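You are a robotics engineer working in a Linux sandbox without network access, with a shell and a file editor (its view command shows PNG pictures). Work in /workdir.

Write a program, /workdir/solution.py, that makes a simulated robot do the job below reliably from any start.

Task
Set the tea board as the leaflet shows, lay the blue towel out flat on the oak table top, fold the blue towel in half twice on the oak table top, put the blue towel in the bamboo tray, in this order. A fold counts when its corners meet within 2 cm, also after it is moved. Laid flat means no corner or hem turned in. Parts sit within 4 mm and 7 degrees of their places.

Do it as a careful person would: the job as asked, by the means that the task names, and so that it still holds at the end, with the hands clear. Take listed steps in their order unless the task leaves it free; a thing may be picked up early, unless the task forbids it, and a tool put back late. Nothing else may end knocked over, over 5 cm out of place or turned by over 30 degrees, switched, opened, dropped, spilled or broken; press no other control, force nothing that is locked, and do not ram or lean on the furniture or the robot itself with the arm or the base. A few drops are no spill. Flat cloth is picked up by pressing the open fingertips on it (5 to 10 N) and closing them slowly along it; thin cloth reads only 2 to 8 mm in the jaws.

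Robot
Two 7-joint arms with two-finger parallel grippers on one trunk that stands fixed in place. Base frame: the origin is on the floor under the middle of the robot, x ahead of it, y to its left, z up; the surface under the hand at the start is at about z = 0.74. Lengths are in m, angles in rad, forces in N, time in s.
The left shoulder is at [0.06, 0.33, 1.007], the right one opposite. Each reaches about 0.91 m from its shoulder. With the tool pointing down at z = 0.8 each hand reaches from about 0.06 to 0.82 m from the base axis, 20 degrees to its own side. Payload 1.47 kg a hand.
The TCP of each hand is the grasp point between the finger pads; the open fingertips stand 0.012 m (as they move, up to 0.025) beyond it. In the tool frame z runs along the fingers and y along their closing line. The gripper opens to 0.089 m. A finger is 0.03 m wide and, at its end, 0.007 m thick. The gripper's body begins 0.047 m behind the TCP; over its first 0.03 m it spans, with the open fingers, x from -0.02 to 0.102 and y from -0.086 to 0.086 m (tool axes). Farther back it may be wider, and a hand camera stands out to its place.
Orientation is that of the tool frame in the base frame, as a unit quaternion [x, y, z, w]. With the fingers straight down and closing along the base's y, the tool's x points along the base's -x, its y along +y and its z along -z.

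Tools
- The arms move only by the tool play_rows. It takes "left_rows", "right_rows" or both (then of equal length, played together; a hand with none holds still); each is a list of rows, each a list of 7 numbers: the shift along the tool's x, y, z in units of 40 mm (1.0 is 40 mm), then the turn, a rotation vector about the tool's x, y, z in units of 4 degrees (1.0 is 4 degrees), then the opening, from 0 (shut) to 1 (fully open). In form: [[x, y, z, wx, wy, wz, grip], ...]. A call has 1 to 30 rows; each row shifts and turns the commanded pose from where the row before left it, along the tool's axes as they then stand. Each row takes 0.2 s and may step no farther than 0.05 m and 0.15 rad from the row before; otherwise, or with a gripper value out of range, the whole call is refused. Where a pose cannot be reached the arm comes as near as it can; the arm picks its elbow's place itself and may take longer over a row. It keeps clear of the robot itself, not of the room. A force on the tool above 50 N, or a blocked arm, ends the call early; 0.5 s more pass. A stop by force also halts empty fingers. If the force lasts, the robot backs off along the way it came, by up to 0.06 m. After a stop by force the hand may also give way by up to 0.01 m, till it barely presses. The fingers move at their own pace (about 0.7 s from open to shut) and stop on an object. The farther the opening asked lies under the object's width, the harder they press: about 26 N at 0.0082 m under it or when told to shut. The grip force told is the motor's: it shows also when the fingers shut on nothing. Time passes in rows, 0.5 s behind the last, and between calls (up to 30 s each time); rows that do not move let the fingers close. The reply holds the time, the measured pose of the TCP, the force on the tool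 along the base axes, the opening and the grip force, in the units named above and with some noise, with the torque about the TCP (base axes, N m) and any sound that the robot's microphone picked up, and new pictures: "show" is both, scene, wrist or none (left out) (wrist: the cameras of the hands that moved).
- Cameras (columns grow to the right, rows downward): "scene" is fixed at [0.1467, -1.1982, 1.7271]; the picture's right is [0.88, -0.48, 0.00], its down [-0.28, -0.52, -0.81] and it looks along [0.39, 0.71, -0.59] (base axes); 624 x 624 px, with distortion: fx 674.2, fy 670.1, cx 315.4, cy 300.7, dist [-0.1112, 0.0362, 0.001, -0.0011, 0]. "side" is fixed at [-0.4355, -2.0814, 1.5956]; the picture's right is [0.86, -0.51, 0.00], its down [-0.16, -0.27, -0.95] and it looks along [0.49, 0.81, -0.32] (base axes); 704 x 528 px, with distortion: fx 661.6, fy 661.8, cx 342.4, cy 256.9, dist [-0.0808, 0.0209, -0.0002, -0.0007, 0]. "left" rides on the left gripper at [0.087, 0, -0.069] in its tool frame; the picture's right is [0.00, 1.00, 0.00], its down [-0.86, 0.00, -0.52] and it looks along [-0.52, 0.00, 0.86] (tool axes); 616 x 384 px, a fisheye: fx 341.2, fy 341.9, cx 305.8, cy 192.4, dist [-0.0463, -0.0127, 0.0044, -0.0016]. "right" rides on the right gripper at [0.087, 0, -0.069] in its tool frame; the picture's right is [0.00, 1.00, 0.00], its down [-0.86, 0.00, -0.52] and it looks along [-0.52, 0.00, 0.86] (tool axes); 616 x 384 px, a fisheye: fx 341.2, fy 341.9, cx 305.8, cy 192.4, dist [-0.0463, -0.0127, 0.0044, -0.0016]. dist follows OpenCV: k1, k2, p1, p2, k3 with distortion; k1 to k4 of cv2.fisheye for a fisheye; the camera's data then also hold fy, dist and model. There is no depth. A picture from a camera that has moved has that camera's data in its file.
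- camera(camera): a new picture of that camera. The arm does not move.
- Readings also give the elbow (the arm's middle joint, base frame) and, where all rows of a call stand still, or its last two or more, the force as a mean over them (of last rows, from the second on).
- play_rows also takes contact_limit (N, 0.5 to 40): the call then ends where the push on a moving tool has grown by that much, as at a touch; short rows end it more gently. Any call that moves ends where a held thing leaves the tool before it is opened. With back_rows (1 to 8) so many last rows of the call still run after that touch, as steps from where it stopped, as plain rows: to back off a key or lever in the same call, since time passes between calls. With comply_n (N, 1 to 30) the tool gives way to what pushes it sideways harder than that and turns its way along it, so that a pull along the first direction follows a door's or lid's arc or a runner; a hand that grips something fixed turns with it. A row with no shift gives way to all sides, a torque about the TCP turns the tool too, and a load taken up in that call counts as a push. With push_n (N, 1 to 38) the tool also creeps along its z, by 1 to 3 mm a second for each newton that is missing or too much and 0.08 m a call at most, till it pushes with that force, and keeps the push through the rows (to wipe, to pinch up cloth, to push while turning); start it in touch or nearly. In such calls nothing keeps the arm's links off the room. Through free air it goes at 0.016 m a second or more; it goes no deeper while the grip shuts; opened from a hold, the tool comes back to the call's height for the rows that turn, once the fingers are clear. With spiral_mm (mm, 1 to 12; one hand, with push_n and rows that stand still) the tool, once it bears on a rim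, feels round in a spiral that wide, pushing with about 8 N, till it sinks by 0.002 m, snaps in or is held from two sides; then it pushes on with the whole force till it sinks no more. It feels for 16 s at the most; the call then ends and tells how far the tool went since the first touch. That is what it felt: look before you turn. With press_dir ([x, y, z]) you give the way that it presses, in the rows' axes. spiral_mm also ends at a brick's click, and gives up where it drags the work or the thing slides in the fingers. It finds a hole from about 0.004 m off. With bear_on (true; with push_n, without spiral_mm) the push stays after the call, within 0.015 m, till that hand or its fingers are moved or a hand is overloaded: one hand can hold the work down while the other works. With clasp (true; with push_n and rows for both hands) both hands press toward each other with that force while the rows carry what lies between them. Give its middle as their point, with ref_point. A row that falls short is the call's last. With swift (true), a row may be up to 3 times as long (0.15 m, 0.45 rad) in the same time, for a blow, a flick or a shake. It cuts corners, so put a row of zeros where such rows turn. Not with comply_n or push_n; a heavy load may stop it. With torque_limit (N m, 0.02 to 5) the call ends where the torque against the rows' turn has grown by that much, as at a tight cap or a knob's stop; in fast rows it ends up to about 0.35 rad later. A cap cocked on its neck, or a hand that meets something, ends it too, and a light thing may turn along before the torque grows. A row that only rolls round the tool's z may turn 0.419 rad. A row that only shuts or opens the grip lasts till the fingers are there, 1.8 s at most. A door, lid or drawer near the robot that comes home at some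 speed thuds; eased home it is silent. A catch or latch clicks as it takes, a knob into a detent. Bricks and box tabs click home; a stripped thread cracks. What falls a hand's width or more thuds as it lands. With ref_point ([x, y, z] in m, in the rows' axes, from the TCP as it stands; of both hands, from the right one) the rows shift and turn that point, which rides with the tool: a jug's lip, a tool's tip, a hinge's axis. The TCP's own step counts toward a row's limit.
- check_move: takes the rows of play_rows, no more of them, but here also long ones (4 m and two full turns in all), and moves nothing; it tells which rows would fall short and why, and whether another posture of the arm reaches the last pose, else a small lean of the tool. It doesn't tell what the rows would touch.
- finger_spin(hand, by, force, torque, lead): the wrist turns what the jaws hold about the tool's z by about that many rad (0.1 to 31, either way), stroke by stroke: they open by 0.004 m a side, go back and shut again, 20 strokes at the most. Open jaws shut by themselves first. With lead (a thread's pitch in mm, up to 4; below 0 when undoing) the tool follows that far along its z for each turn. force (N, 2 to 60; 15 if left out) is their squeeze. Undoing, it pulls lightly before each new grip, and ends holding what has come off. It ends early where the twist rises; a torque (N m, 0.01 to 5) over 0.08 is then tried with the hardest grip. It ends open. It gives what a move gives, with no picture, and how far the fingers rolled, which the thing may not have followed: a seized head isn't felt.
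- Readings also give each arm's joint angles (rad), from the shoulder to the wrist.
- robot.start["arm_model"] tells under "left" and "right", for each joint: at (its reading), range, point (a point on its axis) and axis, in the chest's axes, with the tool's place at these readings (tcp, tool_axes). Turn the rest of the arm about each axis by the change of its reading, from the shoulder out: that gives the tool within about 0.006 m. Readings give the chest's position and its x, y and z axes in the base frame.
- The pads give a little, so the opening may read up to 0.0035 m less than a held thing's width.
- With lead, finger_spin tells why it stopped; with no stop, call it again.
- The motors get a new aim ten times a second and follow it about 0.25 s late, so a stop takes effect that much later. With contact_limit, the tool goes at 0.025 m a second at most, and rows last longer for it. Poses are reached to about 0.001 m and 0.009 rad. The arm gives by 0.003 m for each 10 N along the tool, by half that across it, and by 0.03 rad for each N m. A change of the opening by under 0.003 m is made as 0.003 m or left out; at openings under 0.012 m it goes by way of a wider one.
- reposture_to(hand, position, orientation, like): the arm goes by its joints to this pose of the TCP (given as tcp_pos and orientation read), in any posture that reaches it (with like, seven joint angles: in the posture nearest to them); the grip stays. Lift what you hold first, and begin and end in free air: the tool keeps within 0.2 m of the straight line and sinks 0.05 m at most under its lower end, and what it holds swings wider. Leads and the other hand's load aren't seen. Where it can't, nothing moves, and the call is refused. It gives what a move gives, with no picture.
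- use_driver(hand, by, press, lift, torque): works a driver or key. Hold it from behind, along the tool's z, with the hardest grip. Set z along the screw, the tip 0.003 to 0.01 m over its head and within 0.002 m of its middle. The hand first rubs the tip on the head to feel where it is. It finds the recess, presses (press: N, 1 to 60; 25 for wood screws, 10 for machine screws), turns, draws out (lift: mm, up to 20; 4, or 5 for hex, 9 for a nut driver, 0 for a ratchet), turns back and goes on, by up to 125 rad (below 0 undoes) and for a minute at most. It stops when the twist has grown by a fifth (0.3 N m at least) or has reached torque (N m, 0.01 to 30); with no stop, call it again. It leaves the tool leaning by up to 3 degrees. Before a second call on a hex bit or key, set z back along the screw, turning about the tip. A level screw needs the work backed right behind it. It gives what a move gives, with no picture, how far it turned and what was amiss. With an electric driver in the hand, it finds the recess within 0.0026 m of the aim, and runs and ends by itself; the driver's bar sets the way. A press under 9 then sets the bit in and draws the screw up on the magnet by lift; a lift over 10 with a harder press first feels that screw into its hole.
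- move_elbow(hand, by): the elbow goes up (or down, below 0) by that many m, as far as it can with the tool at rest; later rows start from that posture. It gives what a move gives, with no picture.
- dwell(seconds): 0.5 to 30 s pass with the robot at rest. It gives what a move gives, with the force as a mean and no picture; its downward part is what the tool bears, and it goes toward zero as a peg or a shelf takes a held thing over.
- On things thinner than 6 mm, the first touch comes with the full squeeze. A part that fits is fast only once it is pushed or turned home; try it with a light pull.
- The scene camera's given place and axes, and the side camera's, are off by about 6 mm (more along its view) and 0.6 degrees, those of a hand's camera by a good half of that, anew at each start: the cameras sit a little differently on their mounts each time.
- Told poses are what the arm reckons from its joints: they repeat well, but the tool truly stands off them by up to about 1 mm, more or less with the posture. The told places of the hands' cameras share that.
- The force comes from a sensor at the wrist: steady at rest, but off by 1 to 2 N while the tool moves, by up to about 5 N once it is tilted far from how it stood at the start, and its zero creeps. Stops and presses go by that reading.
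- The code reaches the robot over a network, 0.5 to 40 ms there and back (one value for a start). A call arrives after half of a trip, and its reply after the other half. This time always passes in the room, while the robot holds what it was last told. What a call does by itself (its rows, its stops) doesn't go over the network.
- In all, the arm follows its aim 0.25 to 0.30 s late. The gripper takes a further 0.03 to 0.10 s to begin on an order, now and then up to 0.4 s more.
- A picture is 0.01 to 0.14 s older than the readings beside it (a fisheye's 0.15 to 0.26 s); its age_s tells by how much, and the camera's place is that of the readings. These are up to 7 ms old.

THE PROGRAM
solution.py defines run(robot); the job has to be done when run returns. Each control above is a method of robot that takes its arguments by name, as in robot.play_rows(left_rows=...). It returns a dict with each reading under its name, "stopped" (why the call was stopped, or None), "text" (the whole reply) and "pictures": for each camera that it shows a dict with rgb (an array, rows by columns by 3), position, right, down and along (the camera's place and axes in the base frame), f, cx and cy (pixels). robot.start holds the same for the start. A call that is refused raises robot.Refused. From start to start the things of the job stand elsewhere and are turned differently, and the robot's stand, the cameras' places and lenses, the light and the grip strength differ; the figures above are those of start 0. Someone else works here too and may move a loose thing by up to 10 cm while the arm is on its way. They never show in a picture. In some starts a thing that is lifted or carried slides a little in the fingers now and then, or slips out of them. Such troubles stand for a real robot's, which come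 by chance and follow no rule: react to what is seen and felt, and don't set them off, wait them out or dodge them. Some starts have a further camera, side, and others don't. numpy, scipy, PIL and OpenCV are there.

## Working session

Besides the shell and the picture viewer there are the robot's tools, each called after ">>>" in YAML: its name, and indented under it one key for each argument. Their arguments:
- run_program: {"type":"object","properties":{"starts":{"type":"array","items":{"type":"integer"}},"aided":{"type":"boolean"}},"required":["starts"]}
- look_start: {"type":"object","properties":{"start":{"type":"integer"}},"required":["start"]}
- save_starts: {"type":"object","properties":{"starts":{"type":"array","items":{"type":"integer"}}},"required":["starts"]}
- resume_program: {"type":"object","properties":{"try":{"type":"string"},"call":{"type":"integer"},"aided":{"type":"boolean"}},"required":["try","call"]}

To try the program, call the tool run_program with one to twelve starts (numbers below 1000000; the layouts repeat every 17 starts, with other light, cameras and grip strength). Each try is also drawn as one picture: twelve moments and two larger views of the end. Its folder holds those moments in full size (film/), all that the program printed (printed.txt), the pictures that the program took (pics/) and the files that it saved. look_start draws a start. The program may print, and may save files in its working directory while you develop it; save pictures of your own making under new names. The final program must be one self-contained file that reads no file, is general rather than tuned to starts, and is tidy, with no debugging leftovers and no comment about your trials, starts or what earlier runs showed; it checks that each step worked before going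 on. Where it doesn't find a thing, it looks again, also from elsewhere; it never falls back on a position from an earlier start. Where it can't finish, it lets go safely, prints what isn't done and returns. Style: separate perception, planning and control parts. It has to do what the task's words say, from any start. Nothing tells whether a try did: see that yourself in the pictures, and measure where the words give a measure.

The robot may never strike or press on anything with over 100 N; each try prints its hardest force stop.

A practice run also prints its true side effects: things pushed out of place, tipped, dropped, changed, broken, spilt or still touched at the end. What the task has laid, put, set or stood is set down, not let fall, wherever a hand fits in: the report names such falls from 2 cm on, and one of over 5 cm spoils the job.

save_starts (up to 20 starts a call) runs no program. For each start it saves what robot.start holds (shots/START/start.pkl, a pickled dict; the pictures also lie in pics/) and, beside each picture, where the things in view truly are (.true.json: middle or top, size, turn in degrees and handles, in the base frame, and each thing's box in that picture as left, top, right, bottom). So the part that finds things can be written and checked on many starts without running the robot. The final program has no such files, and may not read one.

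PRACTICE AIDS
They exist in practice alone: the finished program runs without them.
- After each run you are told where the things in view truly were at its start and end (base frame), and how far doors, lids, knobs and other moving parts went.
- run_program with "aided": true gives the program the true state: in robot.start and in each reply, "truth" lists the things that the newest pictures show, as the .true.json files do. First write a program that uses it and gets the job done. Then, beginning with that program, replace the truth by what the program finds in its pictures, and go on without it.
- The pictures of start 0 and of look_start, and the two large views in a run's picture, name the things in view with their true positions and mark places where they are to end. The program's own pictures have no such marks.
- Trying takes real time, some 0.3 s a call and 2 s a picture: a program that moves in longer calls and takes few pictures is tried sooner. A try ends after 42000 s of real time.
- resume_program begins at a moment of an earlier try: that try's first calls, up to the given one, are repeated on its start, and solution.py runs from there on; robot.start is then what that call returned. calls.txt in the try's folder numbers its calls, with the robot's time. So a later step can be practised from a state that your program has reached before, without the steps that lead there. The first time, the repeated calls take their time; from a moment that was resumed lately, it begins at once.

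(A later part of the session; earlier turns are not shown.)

```bash
cd /workdir; cat dev/wrap.py dev/exp34.py dev/mock.py; cat parts/40_plan.py parts/00_head.py
```

```text
import os, time, json, pickle, glob as _glob, traceback, builtins
T0 = time.time()
START = int(os.getcwd().split('start')[-1].split('_')[0]) if 'start' in os.getcwd() else -1
np.set_printoptions(suppress=True, precision=4, linewidth=200)
def print(*a):
    with open('log.txt', 'a') as f: builtins.print(*a, file=f)
class Spy:
    def __init__(s, robot):
        s.r = robot; s.start = robot.start; s.Refused = robot.Refused; s.n = 0; s.last = robot.start; s.truth = robot.start.get('truth'); s.station = None; s.cloth = False
    def __getattr__(s, name):
        def call(**kw):
            s.n += 1
            try: r = getattr(s.r, name)(**kw)
            except s.Refused as e:
                print('REFUSED', s.n, name, e); raise
            if r.get('truth'): s.truth = r['truth']
            who = [f.name for f in traceback.extract_stack()[:-1] if f.name not in ('call', 'play', 'move', 'go', '<module>', 'run', '<listcomp>')][-3:]
            if name == 'camera' and kw['camera'] in ('scene', 'side'):
                pass
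            elif name == 'camera':
                f = sorted(_glob.glob('pics/*.png'))[-1]
                h = kw['camera']
                json.dump({'opening': s.last.get(h + '_opening'), 'tcp': s.last.get(h + '_tcp_pos'), 'quat': s.last.get(h + '_orientation'), 'truth': r.get('truth'), 'who': who, 'call': s.n,
                           'mount': list(s.station.mounts[h]) if s.station and h in s.station.mounts else None, 'z': s.station.z if s.station else 0.74}, open(f[:-4] + '.meta', 'w'))
                with open('trace.txt', 'a') as o: o.write('%d camera %s %s\n' % (s.n, f, '/'.join(who)))
            elif 'time' in r:
                s.last = r
                line = '%d t=%.1f real=%.0f %s %s' % (s.n, r['time'], time.time() - T0, '/'.join(who), (r['stopped'] or '')[:110])
                for h in ('left', 'right'):
                    if h + '_rows' in kw or kw.get('hand') == h:
                        line += ' | %s %s F%s op%.4f M%s ff%.0f q %s' % (h[0], r[h + '_tcp_pos'], r[h + '_force'], r[h + '_opening'], r[h + '_moment'], r[h + '_finger_force'], ' '.join('%.1f' % q for q in r[h + '_joint angles']))
                extra = [l for l in r['text'].split('\n') if not l.startswith(('left_', 'right_', 'chest', 'time', 'left joints', 'right joints', 'stopped'))]
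                if extra and name != 'move_elbow': line += ' !! ' + ' '.join(extra)[:200]
                t = s.towel()
                if t and s.cloth: line += '\n        towel %s open %.2f top %.3f' % (t['own_corners'], t['lies_open'], t['top_z'])
                with open('trace.txt', 'a') as o: o.write(line + '\n')
            return r
        return call
    def towel(s):
        for t in s.truth or []:
            if 'towel' in t['name']: return t
def tea_errors(truth):
    get = lambda n: [t for t in truth if t['name'] == n]
    if not get('tea board'): return 'no board'
    b = get('tea board')[0]; B = Board(at(b['centre'][:2], 0.74), math.radians(b['yaw'])); out = []
    for n in ('clay teapot', 'tea infuser', 'teapot lid'):
        for t in get(n): out.append('%s %.1f z%.3f t%s' % (n[-3:], 1000 * norm(np.array(t['centre'][:2]) - B.point(POT_SEAT)[:2]), t['foot_top_z'][0], t['tilt']) + (' yaw%d' % np.degrees(wrap(math.radians(t['yaw'] - b['yaw']))) if 'clay' in n else ''))
    for t in get('tea cup'): out.append('cup %.1f z%.3f t%s' % (1000 * min(norm(np.array(t['centre'][:2]) - B.point(s)[:2]) for s in CUP_SEATS), t['foot_top_z'][0], t['tilt']))
    return ' | '.join(out)
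def save_state(towel, spy):
    st, tea = towel.station, towel.tea
    os.makedirs('state', exist_ok=True)
    pickle.dump({'mounts': st.mounts, 'top': st.table.top, 'seen': st.table.seen, 'oak': st.table.oak, 'other': st.table.other, 'fold': towel.fold, 'open_side': towel.open_side, 'yaw': dict(st.arms.yaw), 'grip': dict(st.arms.grip), 'board': (tea.board.middle, tea.board.yaw),
                 'placed': [(t.kind.name, t.foot, t.spout) for t in tea.placed], 'tray': towel.tray and (towel.tray.middle, towel.tray.yaw), 'place': towel.place,
                 'last': {k: v for k, v in spy.last.items() if k not in ('pictures', 'truth')}}, open('state/%d.pkl' % spy.n, 'wb'))
def load_state(path, spy):
    d = pickle.load(open(path, 'rb')); spy.start = spy.last = {**d['last'], **{k: v for k, v in spy.start.items() if k != 'stopped'}}
    st = Station(spy); spy.station = st; tea = TeaSet(st)
    st.mounts = d['mounts']; st.table.top, st.table.seen = d['top'], d['seen']; st.arms.yaw, st.arms.grip = d['yaw'], d['grip']
    tea.board = Board(*d['board']); tea.placed = [Thing({k.name: k for k in (POT, INFUSER, LID, CUP)}[n], f, 1.0, s) for n, f, s in d['placed']]
    towel = Towel(st, tea); towel.tray = d['tray'] and Tray(*d['tray']); towel.place = d['place']
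    st.table.oak, st.table.other = d.get('oak', d['top'] * 1.0), d.get('other', (d['seen'] & ~d['top']) * 1.0); towel.fold = d.get('fold', 0.0); towel.open_side = d.get('open_side', 0.0)
    return st, tea, towel
def towel_text(spy):
    t = spy.towel()
    if not t: return 'no truth'
    C = np.array(t['own_corners']); d = lambda i, j: 1000 * norm(C[i] - C[j])
    return 'open %.2f top %.3f  d01 %.0f d12 %.0f d23 %.0f d30 %.0f d02 %.0f d13 %.0f %s' % (t['lies_open'], t['top_z'], d(0, 1), d(1, 2), d(2, 3), d(3, 0), d(0, 2), d(1, 3), C.round(3).tolist())
def snap(st, hand, tag):
    st.view(hand); print('   SNAP', tag, sorted(_glob.glob('pics/*.png'))[-1], st.arms.opening(hand), towel_text(st.robot))
def watch(towel, spy):
    look, take, H = towel.look, towel.take, towel.hands
    def looked(*a):
        look(*a); c = towel.cloth; save_state(towel, spy); F = c.frame
        print('LOOK call %d t %.0f real %.0f area %.2f whole %d open %d flat %d %s |' % (spy.n, spy.last['time'], time.time() - T0, c.area / SIDE ** 2, c.whole, c.is_open(), c.is_flat(),
              'sides %s gaps %s rag %.0f' % (np.round(F.sides * 1000).astype(int), np.round(F.gaps * 1000).astype(int), F.ragged * 1000) if F else ''), towel_text(spy))
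    def taken(grasp):
        text = {h: (k.point.round(3).tolist(), round(math.degrees(k.way)), round(float(grasp.yaws[h]), 2)) for h, k in grasp.holds.items()}
        ok = take(grasp)
        print('  TAKE', ok, 'turn %.2f merit %.3f' % (grasp.turn, grasp.merit), text)
        return ok
    def logged(obj, name, text):
        f = getattr(obj, name)
        def g(*a, **kw):
            r = f(*a, **kw); print('   ', name, r, text(*a)); return r
        setattr(obj, name, g)
    towel.look, towel.take = looked, taken
    ops = lambda *a: '%s call %d' % ({h: towel.arms.opening(h) for h in H.hands}, spy.n)
    logged(H, 'smooth', lambda g: '%s %s' % ({h: (k.point.round(3).tolist(), round(math.degrees(k.way))) for h, k in g.holds.items()}, towel_text(spy)))
    logged(H, 'hang', lambda lay, *a: 'lay %s way %d merit %.3f lean %.2f %s' % (lay.middle.round(3), math.degrees(lay.way), lay.merit, getattr(lay, 'first_lean', 0), towel_text(spy)))
    logged(H, 'lay_down', lambda *a: towel_text(spy))
    logged(H, 'draw', lambda *a: towel_text(spy))
    logged(H, 'smooth_hem', lambda g: '%s %s' % ({h: (k.point.round(3).tolist(), round(math.degrees(k.way))) for h, k in g.holds.items()}, towel_text(spy)))
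    for name in ('pinch', 'scoop', 'nip'): logged(H, name, ops)
    logged(towel, 'still_there', lambda *a: '')
    logged(towel, 'come_to_scoop', lambda h, f: str(f))
    logged(H, 'turn_over', lambda *a: towel_text(spy))
def worst(spy, pairs=False):
    t = spy.towel()
    if not t: return -1
    C = np.array(t['own_corners']); D = 1000 * np.linalg.norm(C[:, None] - C, axis=-1)
    return round(min(max(D[0, 1], D[2, 3]), max(D[1, 2], D[0, 3])) if pairs else D.max(), 1)
def close_up(towel, point, tag, distance=0.14, tilt=-0.35, out=None):
    """dev: the right (or left) camera looks at a point from the side that out names"""
    st = towel.station; best = None
    for hand in SHOULDER:
        for turn in (0, 0.4, -0.4, 0.8, -0.8):
            for k in (-1, 0, 1):
                yaw = wrap(out + math.pi + turn) + 2 * math.pi * k
                pose = looking_at(at(point, towel.z + 0.005), distance, yaw, tilt)
                if allowed_yaw(hand, pose.p, yaw) == yaw and 0.3 < arm_stretch(hand, pose) < 0.62 and hand_room(pose, MAX_OPENING, towel.around.clutter) > 0.008:
                    cost = abs(turn) + 0.3 * (hand == 'left') + 0.02 * abs(yaw - st.arms.pose(hand).yaw)
                    if best is None or cost < best[0]: best = (cost, hand, pose)
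    if best is None: return print('   no close-up', tag)
    _, hand, pose = best
    if best[0] > 0.25: print('   close-up compromise', tag, hand, round(best[0], 2))
    st.travel({hand: pose, OTHER[hand]: st.home(OTHER[hand], 0.22)}, {hand: MAX_OPENING}, rest=2, ceiling=0.15); snap(st, hand, tag)
BUDGET = 5300
ARC = Flip.ARC
VARIANTS = [(ARC, (-0.7, -0.6, -0.45, -0.2, 0.15, 0.5, 0.7)), (ARC + ARC[-1:], (-0.7, -0.7, -0.6, -0.45, -0.2, 0.1, 0.1, 0.7))]
def probes(towel, spy, c, d):
    st, A, z, hand = towel.station, towel.arms, towel.z, 'right'
    yaws = [y for y in angle_of(d) + math.pi / 2 + math.pi * np.arange(-3, 3) if allowed_yaw(hand, at(c, z), y) == y]
    yaw = min(yaws, key=lambda y: abs(y - A.pose(hand).yaw))
    pose = lambda s, h: tips_pose(at(c + s * d, z + h), yaw, (0.0, 0.0))
    if hand_room(pose(-0.02, 0), 0.0, towel.around.clutter) < 0.003 or arm_stretch(hand, pose(0.05, 0)) > 0.63: return print('   no probe')
    st.travel({hand: pose(-0.02, 0.05), 'left': st.home('left', 0.22)}, {hand: 0.0}, rest=1, ceiling=0.15)
    out = []; last = -0.02
    for s in (-0.02, 0.005, 0.022, 0.055):
        A.go(hand, pose(last, 0.035), pose(s, 0.035), pose(s, 0.011), speed=0.08, opening=0.0); last = s
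        A.jaws({hand: 0.0}, rows=9, push_n=5)
        out.append('%.2f/%.1f/%s' % (1000 * (towel.hands.tips(hand)[2] - z), A.force(hand)[2], (1000 * A.pose(hand).lean).round().astype(int).tolist()))
        if s == 0.022: print('   pressed', towel_text(spy))
    A.go(hand, pose(last, 0.05), speed=0.08)
    print('PROBE', c.round(4).tolist(), round(angle_of(d), 3), ' '.join(out), 'D', worst(spy), towel_text(spy))
def run(robot):
    spy = Spy(robot); st = Station(spy); spy.station = st
    tea = TeaSet(st); mock = 'mock' in os.getcwd()
    try:
        if mock: MOCK_TEA(tea)
        else: tea.run()
        print('RESULT', tea_errors(spy.truth), 'real', time.time() - T0)
        spy.cloth = True
        towel = Towel(st, tea); H = towel.hands; S = {'n': 0}
        def turn_over(flip):
            poses = [tips_pose(place + H.z * UP, flip.yaw, lean) for place, lean in zip(*flip.arc())]
            ok = H.arms.go(H.hands[0], *poses[:5], speed=0.1); print('    arc5', H.middle().round(3), towel_text(spy))
            ok = ok and H.arms.go(H.hands[0], *poses[5:-1], speed=0.1); print('    arc6', H.middle().round(3), towel_text(spy))
            return ok and H.arms.go(H.hands[0], poses[-1], speed=0.1, rest=1) and H.holding() == H.hands
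        H.turn_over = turn_over
        watch(towel, spy)
        look, lay_anew = towel.look, towel.lay_anew
        def limited(*a):
            if time.time() - T0 > BUDGET + 900 * (towel.stage in ('1', '2', '3')): raise Unfinished('time')
            return look(*a)
        towel.look = limited
        def anew(*a):
            S['n'] += 1; print('LAY', S['n'], 'v'); return lay_anew(*a)
        towel.lay_anew = anew
        H.seen = lambda tag: print('    ' + tag, {h: towel.arms.opening(h) for h in H.hands}, towel_text(spy))
        def after(name, tag):
            f = getattr(H, name)
            def g(*a, **kw):
                r = f(*a, **kw)
                if towel.stage in ('1', '2', '3'): [snap(st, h, towel.stage + tag) for h in H.hands]
                return r
            setattr(H, name, g)
        towel.stage = ''
        for name in ('pinch', 'hang', 'lay_down', 'scoop', 'turn_over', 'nip', 'draw'): after(name, name)
        def step(name, stage, tag, size):
            f = getattr(towel, name)
            def g():
                if stage == '1':
                    print('SPREAD call', spy.n, towel_text(spy))
                if stage == '2':
                    S['k'] = S.get('k', START // 17 + START) + 1; Flip.ARC, Flip.LEANS = VARIANTS[S['k'] % 2]; print('VARIANT', S['k'] % 2)
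                towel.stage = stage; ok = f(); towel.stage = ''
                print(tag, ok, worst(spy, stage == '1'), 'call', spy.n, 'misfit %.1f' % (1000 * towel.cloth.misfit(size, SIDE / 2)), towel_text(spy))
                t, cloth = spy.towel(), towel.cloth
                if stage != '1' and t and cloth.area < 0.4 * SIDE ** 2 and cloth.frame and worst(spy) < 50:
                    C = np.median(np.array(t['own_corners'])[:, :2], 0); e = cloth.frame.corners; i = np.argmin(np.linalg.norm(e - C, axis=1)); c = e[i]
                    sides = [unit(e[i - 1] - c), unit(e[(i + 1) % 4] - c)]; d = unit(sum(sides)); out = angle_of(-d)
                    print('CORNER', stage, c.round(4).tolist(), round(angle_of(d), 3), 'expected', round(wrap(towel.open_side - out), 2), e.round(4).tolist())
                    m = c + 0.03 * d; st.travel({'right': looking_at(at(m, st.z), 0.2, angle_of(m - SHOULDER['right'][:2]) - math.pi, 0.6)}, rest=2); snap(st, 'right', stage + 'top')
                    close_up(towel, c, stage + 'corner', 0.13, -0.45 if stage == '2' else -0.3, out)
                    if stage == '2':
                        for k, side in enumerate(sides):
                            close_up(towel, c + 0.04 * side, stage + ('tail' if abs(side[0]) > 0.7 else 'side'), 0.15, -0.4, angle_of(-sides[1 - k]))
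                        probes(towel, spy, c, d)
                    close_up(towel, c, stage + 'back', 0.17, -0.15, out + math.pi)
                    if stage == '2': towel.look(0.006)
                return ok or (stage == '2' and 0 < worst(spy) < 30) or (stage == '1' and 0 < worst(spy, True) < 15)
            setattr(towel, name, g)
        step('fold_once', '1', 'FOLD1', SIDE); step('fold_again', '2', 'FOLD2', SIDE / 2); step('stow', '3', 'STOWED', SIDE / 2)
        while True:
            towel.run(); print('DONE real', time.time() - T0)
            if mock or time.time() - T0 > BUDGET - 1200: break
            towel.loosen()
    except Exception as e:
        print(traceback.format_exc() if not isinstance(e, Unfinished) else ''); print('FAILED', repr(e))
    print('real', time.time() - T0)
"""Kinematic stand-in for the robot with a drawn table; catches Python errors. usage: mock.py START [state]"""
import sys, os, pickle, json, shutil, numpy as np, cv2
from scipy.spatial.transform import Rotation
S = int(sys.argv[1]); d = f'/tmp/mock_start{S}'; shutil.rmtree(d, ignore_errors=True); os.makedirs(d + '/pics'); os.chdir(d)
G = {}; exec(compile(open('/workdir/solution.py').read(), 'solution.py', 'exec'), G)
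sys.path.insert(0, '/workdir/dev')
import glob
truth = []
for f in glob.glob(f'/workdir/shots/{S}/pics/*.true.json'):
    for t in json.load(open(f))['things']:
        if not any(o['name'] == t['name'] and o.get('centre') == t.get('centre') for o in truth): truth.append(t)
tw = [t for t in truth if t['name'] == 'blue towel'][0]; cx, cy, _ = [t for t in truth if t['name'] == 'oak table top'][0]['top']
SHAPES = [[(0, .18), (-.1, -.05), (0, -.18), (.03, 0)], [(0, .18), (-.1, -.05), (0, -.18), (.1, -.05)], [(-.146, .146), (-.146, -.146), (.146, -.146), (.146, .146)]]
LAYS = []
_lay = G['ClothHands'].lay_down
def lay_down(self, lay, speed):
    assert len(LAYS) < 8
    LAYS.append(lay); return _lay(self, lay, speed)
G['ClothHands'].lay_down = lay_down
class R:
    class Refused(Exception): pass
    def __init__(s):
        s.start = pickle.load(open(f'/workdir/shots/{S}/start.pkl', 'rb')); s.start['truth'] = truth; s.r = dict(s.start); s.n = 0; s.stage = -1; s.shut = False; s.next()
        s.r['stopped'] = None; s.r['text'] = ''
    def next(s):
        s.stage += 1 + (s.stage == 4); m = np.array([cx - .15, cy + .09])
        sq = np.array(SHAPES[2])
        if os.environ.get("STAGE") and s.stage == 0: s.stage = int(os.environ["STAGE"])
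        if s.stage == 0: s.poly = m + np.array([(0, .12), (-.08, 0.04), (-.06, -.03), (0, -.08), (.06, -.03), (.08, .04)]); C = [m, m, m, s.poly[0]]
        elif s.stage == 1: s.poly = m + np.array([(0.0, .18), (-.1, -.08), (0, -.18), (.1, -.08)]) @ np.array([[.8, -.6], [.6, .8]]); C = [m, s.poly[2], m, s.poly[0]]
        elif s.stage == 2: s.poly = m + sq * [0.7, 1]; C = [s.poly[0], s.poly[1], m, m]
        elif s.stage == 3: s.poly = (LAYS[-1].middle + G['turned'](sq, LAYS[-1].way)) if LAYS else m + sq; C = s.poly
        elif s.stage == 4: s.poly = LAYS[-1].middle + G['turned'](sq * [.5, 1], LAYS[-1].way); C = s.poly[[0, 1, 1, 0]]
        elif s.stage == 6: s.poly = LAYS[-1].middle + G['turned'](sq * .5 + [0, -.074], LAYS[-1].way); C = s.poly[[1] * 4]
        else: s.poly = np.array([cx - .185, cy + .35]) + sq * .5; C = s.poly[[1] * 4]
        tw['own_corners'] = [[*p, 0.741] for p in np.array(C).tolist()]; tw['lies_open'] = 1.0 if s.stage == 3 else 0.5
    def play_rows(s, left_rows=None, right_rows=None, **k):
        s.r = dict(s.r)
        assert not (left_rows and right_rows) or len(left_rows) == len(right_rows)
        was = s.shut
        for h, rows in (('left', left_rows), ('right', right_rows)):
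            if not rows: continue
            assert 1 <= len(rows) <= 30
            p = np.array(s.r[h + '_tcp_pos']); M = Rotation.from_quat(s.r[h + '_orientation'])
            for r in rows:
                assert np.linalg.norm(r[:3]) * .04 <= .0501 and np.radians(np.linalg.norm(r[3:6]) * 4) <= .1501 and 0 <= r[6] <= 1, r
                p = p + M.apply(np.array(r[:3]) * .04); M = M * Rotation.from_rotvec(np.radians(np.array(r[3:6]) * 4))
                assert p[2] > 0.745, p
            s.r[h + '_tcp_pos'] = np.round(p, 4).tolist(); s.r[h + '_orientation'] = M.as_quat().tolist(); s.r[h + '_opening'] = max(0.0035, rows[-1][6] * .089); s.r[h + '_elbow'] = (G['SHOULDER'][h] + [0, 0, .3]).tolist()
            s.shut = rows[-1][6] == 0 and (s.shut or ('push_n' in k and rows[0][6] > 0) or (s.stage >= 4 and rows[0][6] > 0.3))
            st = G['arm_stretch'](h, G['Pose'].from_axes(p, M.as_matrix(), 0))
            if st > 0.64: print('STRETCH', h, p, st)
        if was and not s.shut and (LAYS or s.stage != 3): s.next()
        s.r['time'] += 0.5 + 0.2 * len(left_rows or right_rows)
        return s.r
    def reposture_to(s, hand, position, orientation, like=None):
        s.r = dict(s.r); s.r[hand + '_tcp_pos'] = position; s.r[hand + '_orientation'] = orientation; return s.r
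    def move_elbow(s, **k): return s.r
    def dwell(s, **k): return s.r
    def check_move(s, **k): return {'text': 'every row is in reach'}
    def camera(s, camera):
        pic = dict(s.start['pictures'][camera]); pic['rgb'] = np.full((384, 616, 3), (180, 140, 90), np.uint8)
        v = G['View'](pic, G['Pose'].from_axes(s.r[camera + '_tcp_pos'], Rotation.from_quat(s.r[camera + '_orientation']).as_matrix(), 0), 0.089, np.zeros(6))
        pts = np.vstack([np.linspace(a, b, 20) for a, b in zip(s.poly, np.roll(s.poly, -1, 0))])
        cv2.fillPoly(pic['rgb'], [np.round(v.project(G['at'](pts, .742))).astype(np.int32)], (50, 75, 130))
        s.n += 1; cv2.imwrite('pics/%03d_%s.png' % (s.n, camera), pic['rgb'][..., ::-1])
        return {'pictures': {camera: pic}, 'truth': truth}
def mock_tea(tea):
    b = [t for t in truth if t['name'] == 'tea board'][0]
    tea.board = B = G['Board'](G['at'](b['centre'][:2], 0.74), np.radians(b['yaw']))
    tea.placed = [G['Thing'](G['POT'], B.point(G['POT_SEAT']), 1, B.yaw + np.pi / 2)] + [G['Thing'](G['CUP'], B.point(c)) for c in G['CUP_SEATS']]
    M = G['MAP_GRID']; tea.station.table.top = (abs(M[..., 0] - cx) < .32) & (abs(M[..., 1] - cy) < .505)
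    T = tea.station.table; T.add = lambda *a: None; T.top &= ~((M[..., 0] > cx + .12) & (M[..., 1] < cy)); T.seen[:] = True; T.oak, T.other = T.top * 1.0, ~T.top * 1.0
G['MOCK_TEA'] = mock_tea
G['find_tray'] = lambda *a: G['Tray'](np.array([cx - .185, cy + .35]), 0.0, 1.0)
G['fit_tray'] = lambda *a: G['Tray'](np.array([cx - .185, cy + .35]), 0.0, 1.0)
G['run'](R()); print(''.join(l[:170].split('open 0.')[0].split('open 1.')[0].rstrip() + '\n' for l in open('log.txt') if len(sys.argv) < 3 or l.startswith(('Trace', '  File', 'FOLD', 'STOW')) or 'Error' in l or (' hang' in l and 'lay' in l)))

# ---------------------------------------------------------------- planning: room for the hand

EASY_STRETCH, FULL_STRETCH = 0.6, 0.635


def body_points(thing):
    """Points on a part's outside."""
    kind, rim = thing.kind, spokes(20)
    if kind is POT:
        line = np.vstack([SPOUT_LINE + [0.004, 0.003], (HANDLE_LINE + [0.004, 0.003]) * [-1, 1]])
        levels = ((0.035, 0.012), (0.043, 0.025), (0.041, 0.042), (0.032, 0.064), (0.015, 0.064))
        extra = [at(line[:, :1] * heading(thing.spout), line[:, 1])]
    elif kind is LID:
        levels, extra = ((0.029, 0.009), (0.018, 0.015), (0.007, 0.032)), []
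    else:
        levels = [(kind.radius, kind.height * share) for share in (0.4, 0.7, 1.0)] + [(0.012, kind.height)]
        extra = []
    return thing.foot + np.vstack([at(rim * radius, z) for radius, z in levels] + extra)


def board_points(board):
    local = plane_grid(-BOARD_SIZE / 2, BOARD_SIZE / 2 + 0.001, 0.01295).reshape(-1, 2)
    rings = [board.point(seat + spokes(20) * outer, RING_TOP) for seat, _, outer in RINGS]
    return np.vstack([board.point(local)] + rings)


def hand_boxes(opening):
    """The hand as boxes (low and high corner) in the tool's frame, for its side toward +y."""
    tip, half = finger_reach(opening), opening / 2
    return np.array([[[-0.015, half, tip - 0.014], [0.015, half + 0.007, tip]],
                     [[-0.015, half, tip - 0.036], [0.015, half + 0.011, tip - 0.014]],
                     [[-0.018, half, -0.047], [0.018, half + 0.03, tip - 0.036]],
                     [[-0.02, 0.0, -0.08], [0.04, max(0.06, half + 0.042), -0.047]],
                     [[0.04, 0.0, -0.12], [0.112, 0.027, -0.047]],
                     [[-0.07, 0.0, -0.26], [0.06, 0.06, -0.08]]])


def hand_room(pose, opening, clutter):
    """The least distance between the hand and any of the points."""
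    local = (clutter[np.linalg.norm(clutter[:, :2] - pose.p[:2], axis=1) < 0.22] - pose.p) @ pose.axes
    local[:, 1] = abs(local[:, 1])
    boxes = hand_boxes(opening)
    outside = np.maximum(boxes[:, 0] - local[:, None], local[:, None] - boxes[:, 1])
    gaps = np.linalg.norm(np.maximum(outside, 0), axis=-1) + np.minimum(outside.max(-1), 0)
    return float(gaps.min(initial=0.1))


def yaw_range(hand, place):
    """The yaws that the last joint allows with some to spare, over a place."""
    bearing = angle_of(place[:2] - SHOULDER[hand][:2])
    return (bearing - 6.0, bearing - 0.2) if hand == "right" else (bearing + 0.2, bearing + 6.0)


def allowed_yaw(hand, place, wish):
    return float(np.clip(wish, *yaw_range(hand, place)))


def wrist_allows(hand, pose):
    """Leaning uses up some of the last joint's range."""
    low, high = yaw_range(hand, pose.p)
    return low <= pose.yaw - norm(pose.lean) and pose.yaw + norm(pose.lean) <= high


def easy_posture(hand, pose, swing=0.0):
    """Rough joint angles for a pose, with the elbow up or swung outward, and no joint near its end."""
    bearing, stretch = angle_of(pose.p[:2] - SHOULDER[hand][:2]), arm_stretch(hand, pose)
    mirror = 1 if hand == "right" else -1
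    return [mirror * bearing + 0.7 * swing, 3.6 * stretch - 1.5, -swing, 3.6 - 3.7 * stretch, -swing, 1.2,
            float(np.clip(mirror * (bearing - pose.yaw) - math.pi + 0.6 * swing, -2.9, 2.9))]


def arm_stretch(hand, pose):
    """How far the wrist is from the shoulder; the arm is straight at about 0.65."""
    along = pose.axes[:, 2]
    flange = pose.p - 0.247 * along - SHOULDER[hand]
    return norm(flange - 0.076 * unit(flange - (flange @ along) * along))


def within_reach(hand, pose):
    """The pose, drawn in toward the shoulder if the arm would be too straight there."""
    for _ in range(3):
        pose = pose.shifted(at(unit(SHOULDER[hand][:2] - pose.p[:2]), 0.0) * max(0.0, arm_stretch(hand, pose) - FULL_STRETCH))
    return pose


def looking_at(target, distance, yaw, tilt=CAMERA_TILT):
    """The pose from which the camera has the target in its middle; with the full tilt, from above."""
    pose = Pose(np.zeros(3), yaw, -heading(yaw) * tilt)
    return replace(pose, p=target - pose.axes @ (distance * CAMERA_AXES[2] + CAMERA_IN_TOOL))


# ---------------------------------------------------------------- planning: moving a part

def approach_opening(kind):
    return min(MAX_OPENING, kind.grip_width + (0.02 if kind is LID else 0.012))


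def holding(kind, foot, yaw):
    return Pose(foot + UP * (kind.grip_height + finger_reach(kind.grip_width)), yaw)


def plan_grip(hand, thing, seat, spout, clutter, yaw_now):
    """The yaws at which to take a part and to set it on its seat."""
    kind, opening = thing.kind, approach_opening(thing.kind)

    def options(foot, yaws):
        low, high = yaw_range(hand, foot)
        return [(yaw, min(0.012, hand_room(holding(kind, foot, yaw), opening, clutter)))
                for yaw in yaws if low <= yaw <= high]

    if kind is POT:
        askew = np.radians([0, -12, 12, -24, 24, -36, 36])
        yaws = (np.arange(-3, 4)[:, None] * math.pi + askew).ravel()
        pairs = [(a, b) for a in options(thing.foot, wrap(thing.spout) + yaws) for b in options(seat, wrap(spout) + yaws)
                 if abs(wrap((b[0] - a[0]) - (spout - thing.spout))) < 0.01]
    else:
        yaws = np.radians(np.arange(-400, 401, 10))
        pairs = itertools.product(options(thing.foot, yaws), options(seat, yaws))

    def merit(pair):
        (take, room), (put, room_after) = pair
        askew = abs(wrap(take - thing.spout, math.pi)) if kind is POT else 0.0
        return (2000 * min(room, room_after) + 500 * (room + room_after) - 20 * askew
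                - abs(put - take) - 0.7 * abs(take - yaw_now))

    (take, _), (put, _) = max(pairs, key=merit)
    return take, put


def plan_carry(start, end, radius, clutter, surface):
    """A way for a part's foot that keeps low, over the table and round things rather than over them,
    but leaves room for the part to slide a little in the fingers."""
    def height(a, b):
        span = b[:2] - a[:2]
        share = np.clip((clutter[:, :2] - a[:2]) @ span / max(span @ span, 1e-9), 0, 1)
        near = np.linalg.norm(clutter[:, :2] - a[:2] - share[:, None] * span, axis=1) < radius
        return max(start[2], clutter[near, 2].max(initial=0.0)) + 0.022

    def cost(way):
        legs = list(zip(way, way[1:]))
        return sum(norm(b[:2] - a[:2]) * (0.001 + height(a, b) - start[2]) for a, b in legs) + 0.0005 * len(legs)

    inland = ndimage.binary_erosion(surface, np.ones((17, 17)))[::5, ::5]
    stops = MAP_GRID[::5, ::5][inland]
    detour = np.linalg.norm(stops - start[:2], axis=1) + np.linalg.norm(stops - end[:2], axis=1)
    stops = stops[detour < norm(end[:2] - start[:2]) + 0.2]
    way = min([[start, end]] + [[start, at(stop, 0.0), end] for stop in stops], key=cost)
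    heights = [height(a, b) for a, b in zip(way, way[1:])]
    heights[-1] = max(heights[-1], end[2])
    points = []
    for a, b, z in zip(way, way[1:], heights):
        points += [at(a, z), at(b, z)]
    return points


def keep_clear(poses, opening, clutter):
    """Raises the level legs of a way until the hand has room all along them."""
    for i, (a, b) in enumerate(zip(poses, poses[1:])):
        if norm((b.p - a.p)[:2]) < 0.01:
            continue
        for _ in range(8):
            if all(hand_room(a.toward(b, t), opening, clutter) > 0.004 for t in np.linspace(0, 1, 16)):
                break
            a, b = a.shifted(0.01 * UP), b.shifted(0.01 * UP)
        poses[i], poses[i + 1] = a, b
    return poses

"""Set the tea board, then spread the towel, fold it twice and put it in the tray.

The file has four parts: geometry, perception (pictures -> places), planning
(places -> poses) and control (poses -> motion), followed by the job itself.
Lengths are in metres, angles in radians, places in the robot's base frame.
"""
import itertools
import math
from dataclasses import dataclass, field, replace
from functools import partial

import cv2
import numpy as np
from scipy import ndimage, optimize
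from scipy.spatial.transform import Rotation
```

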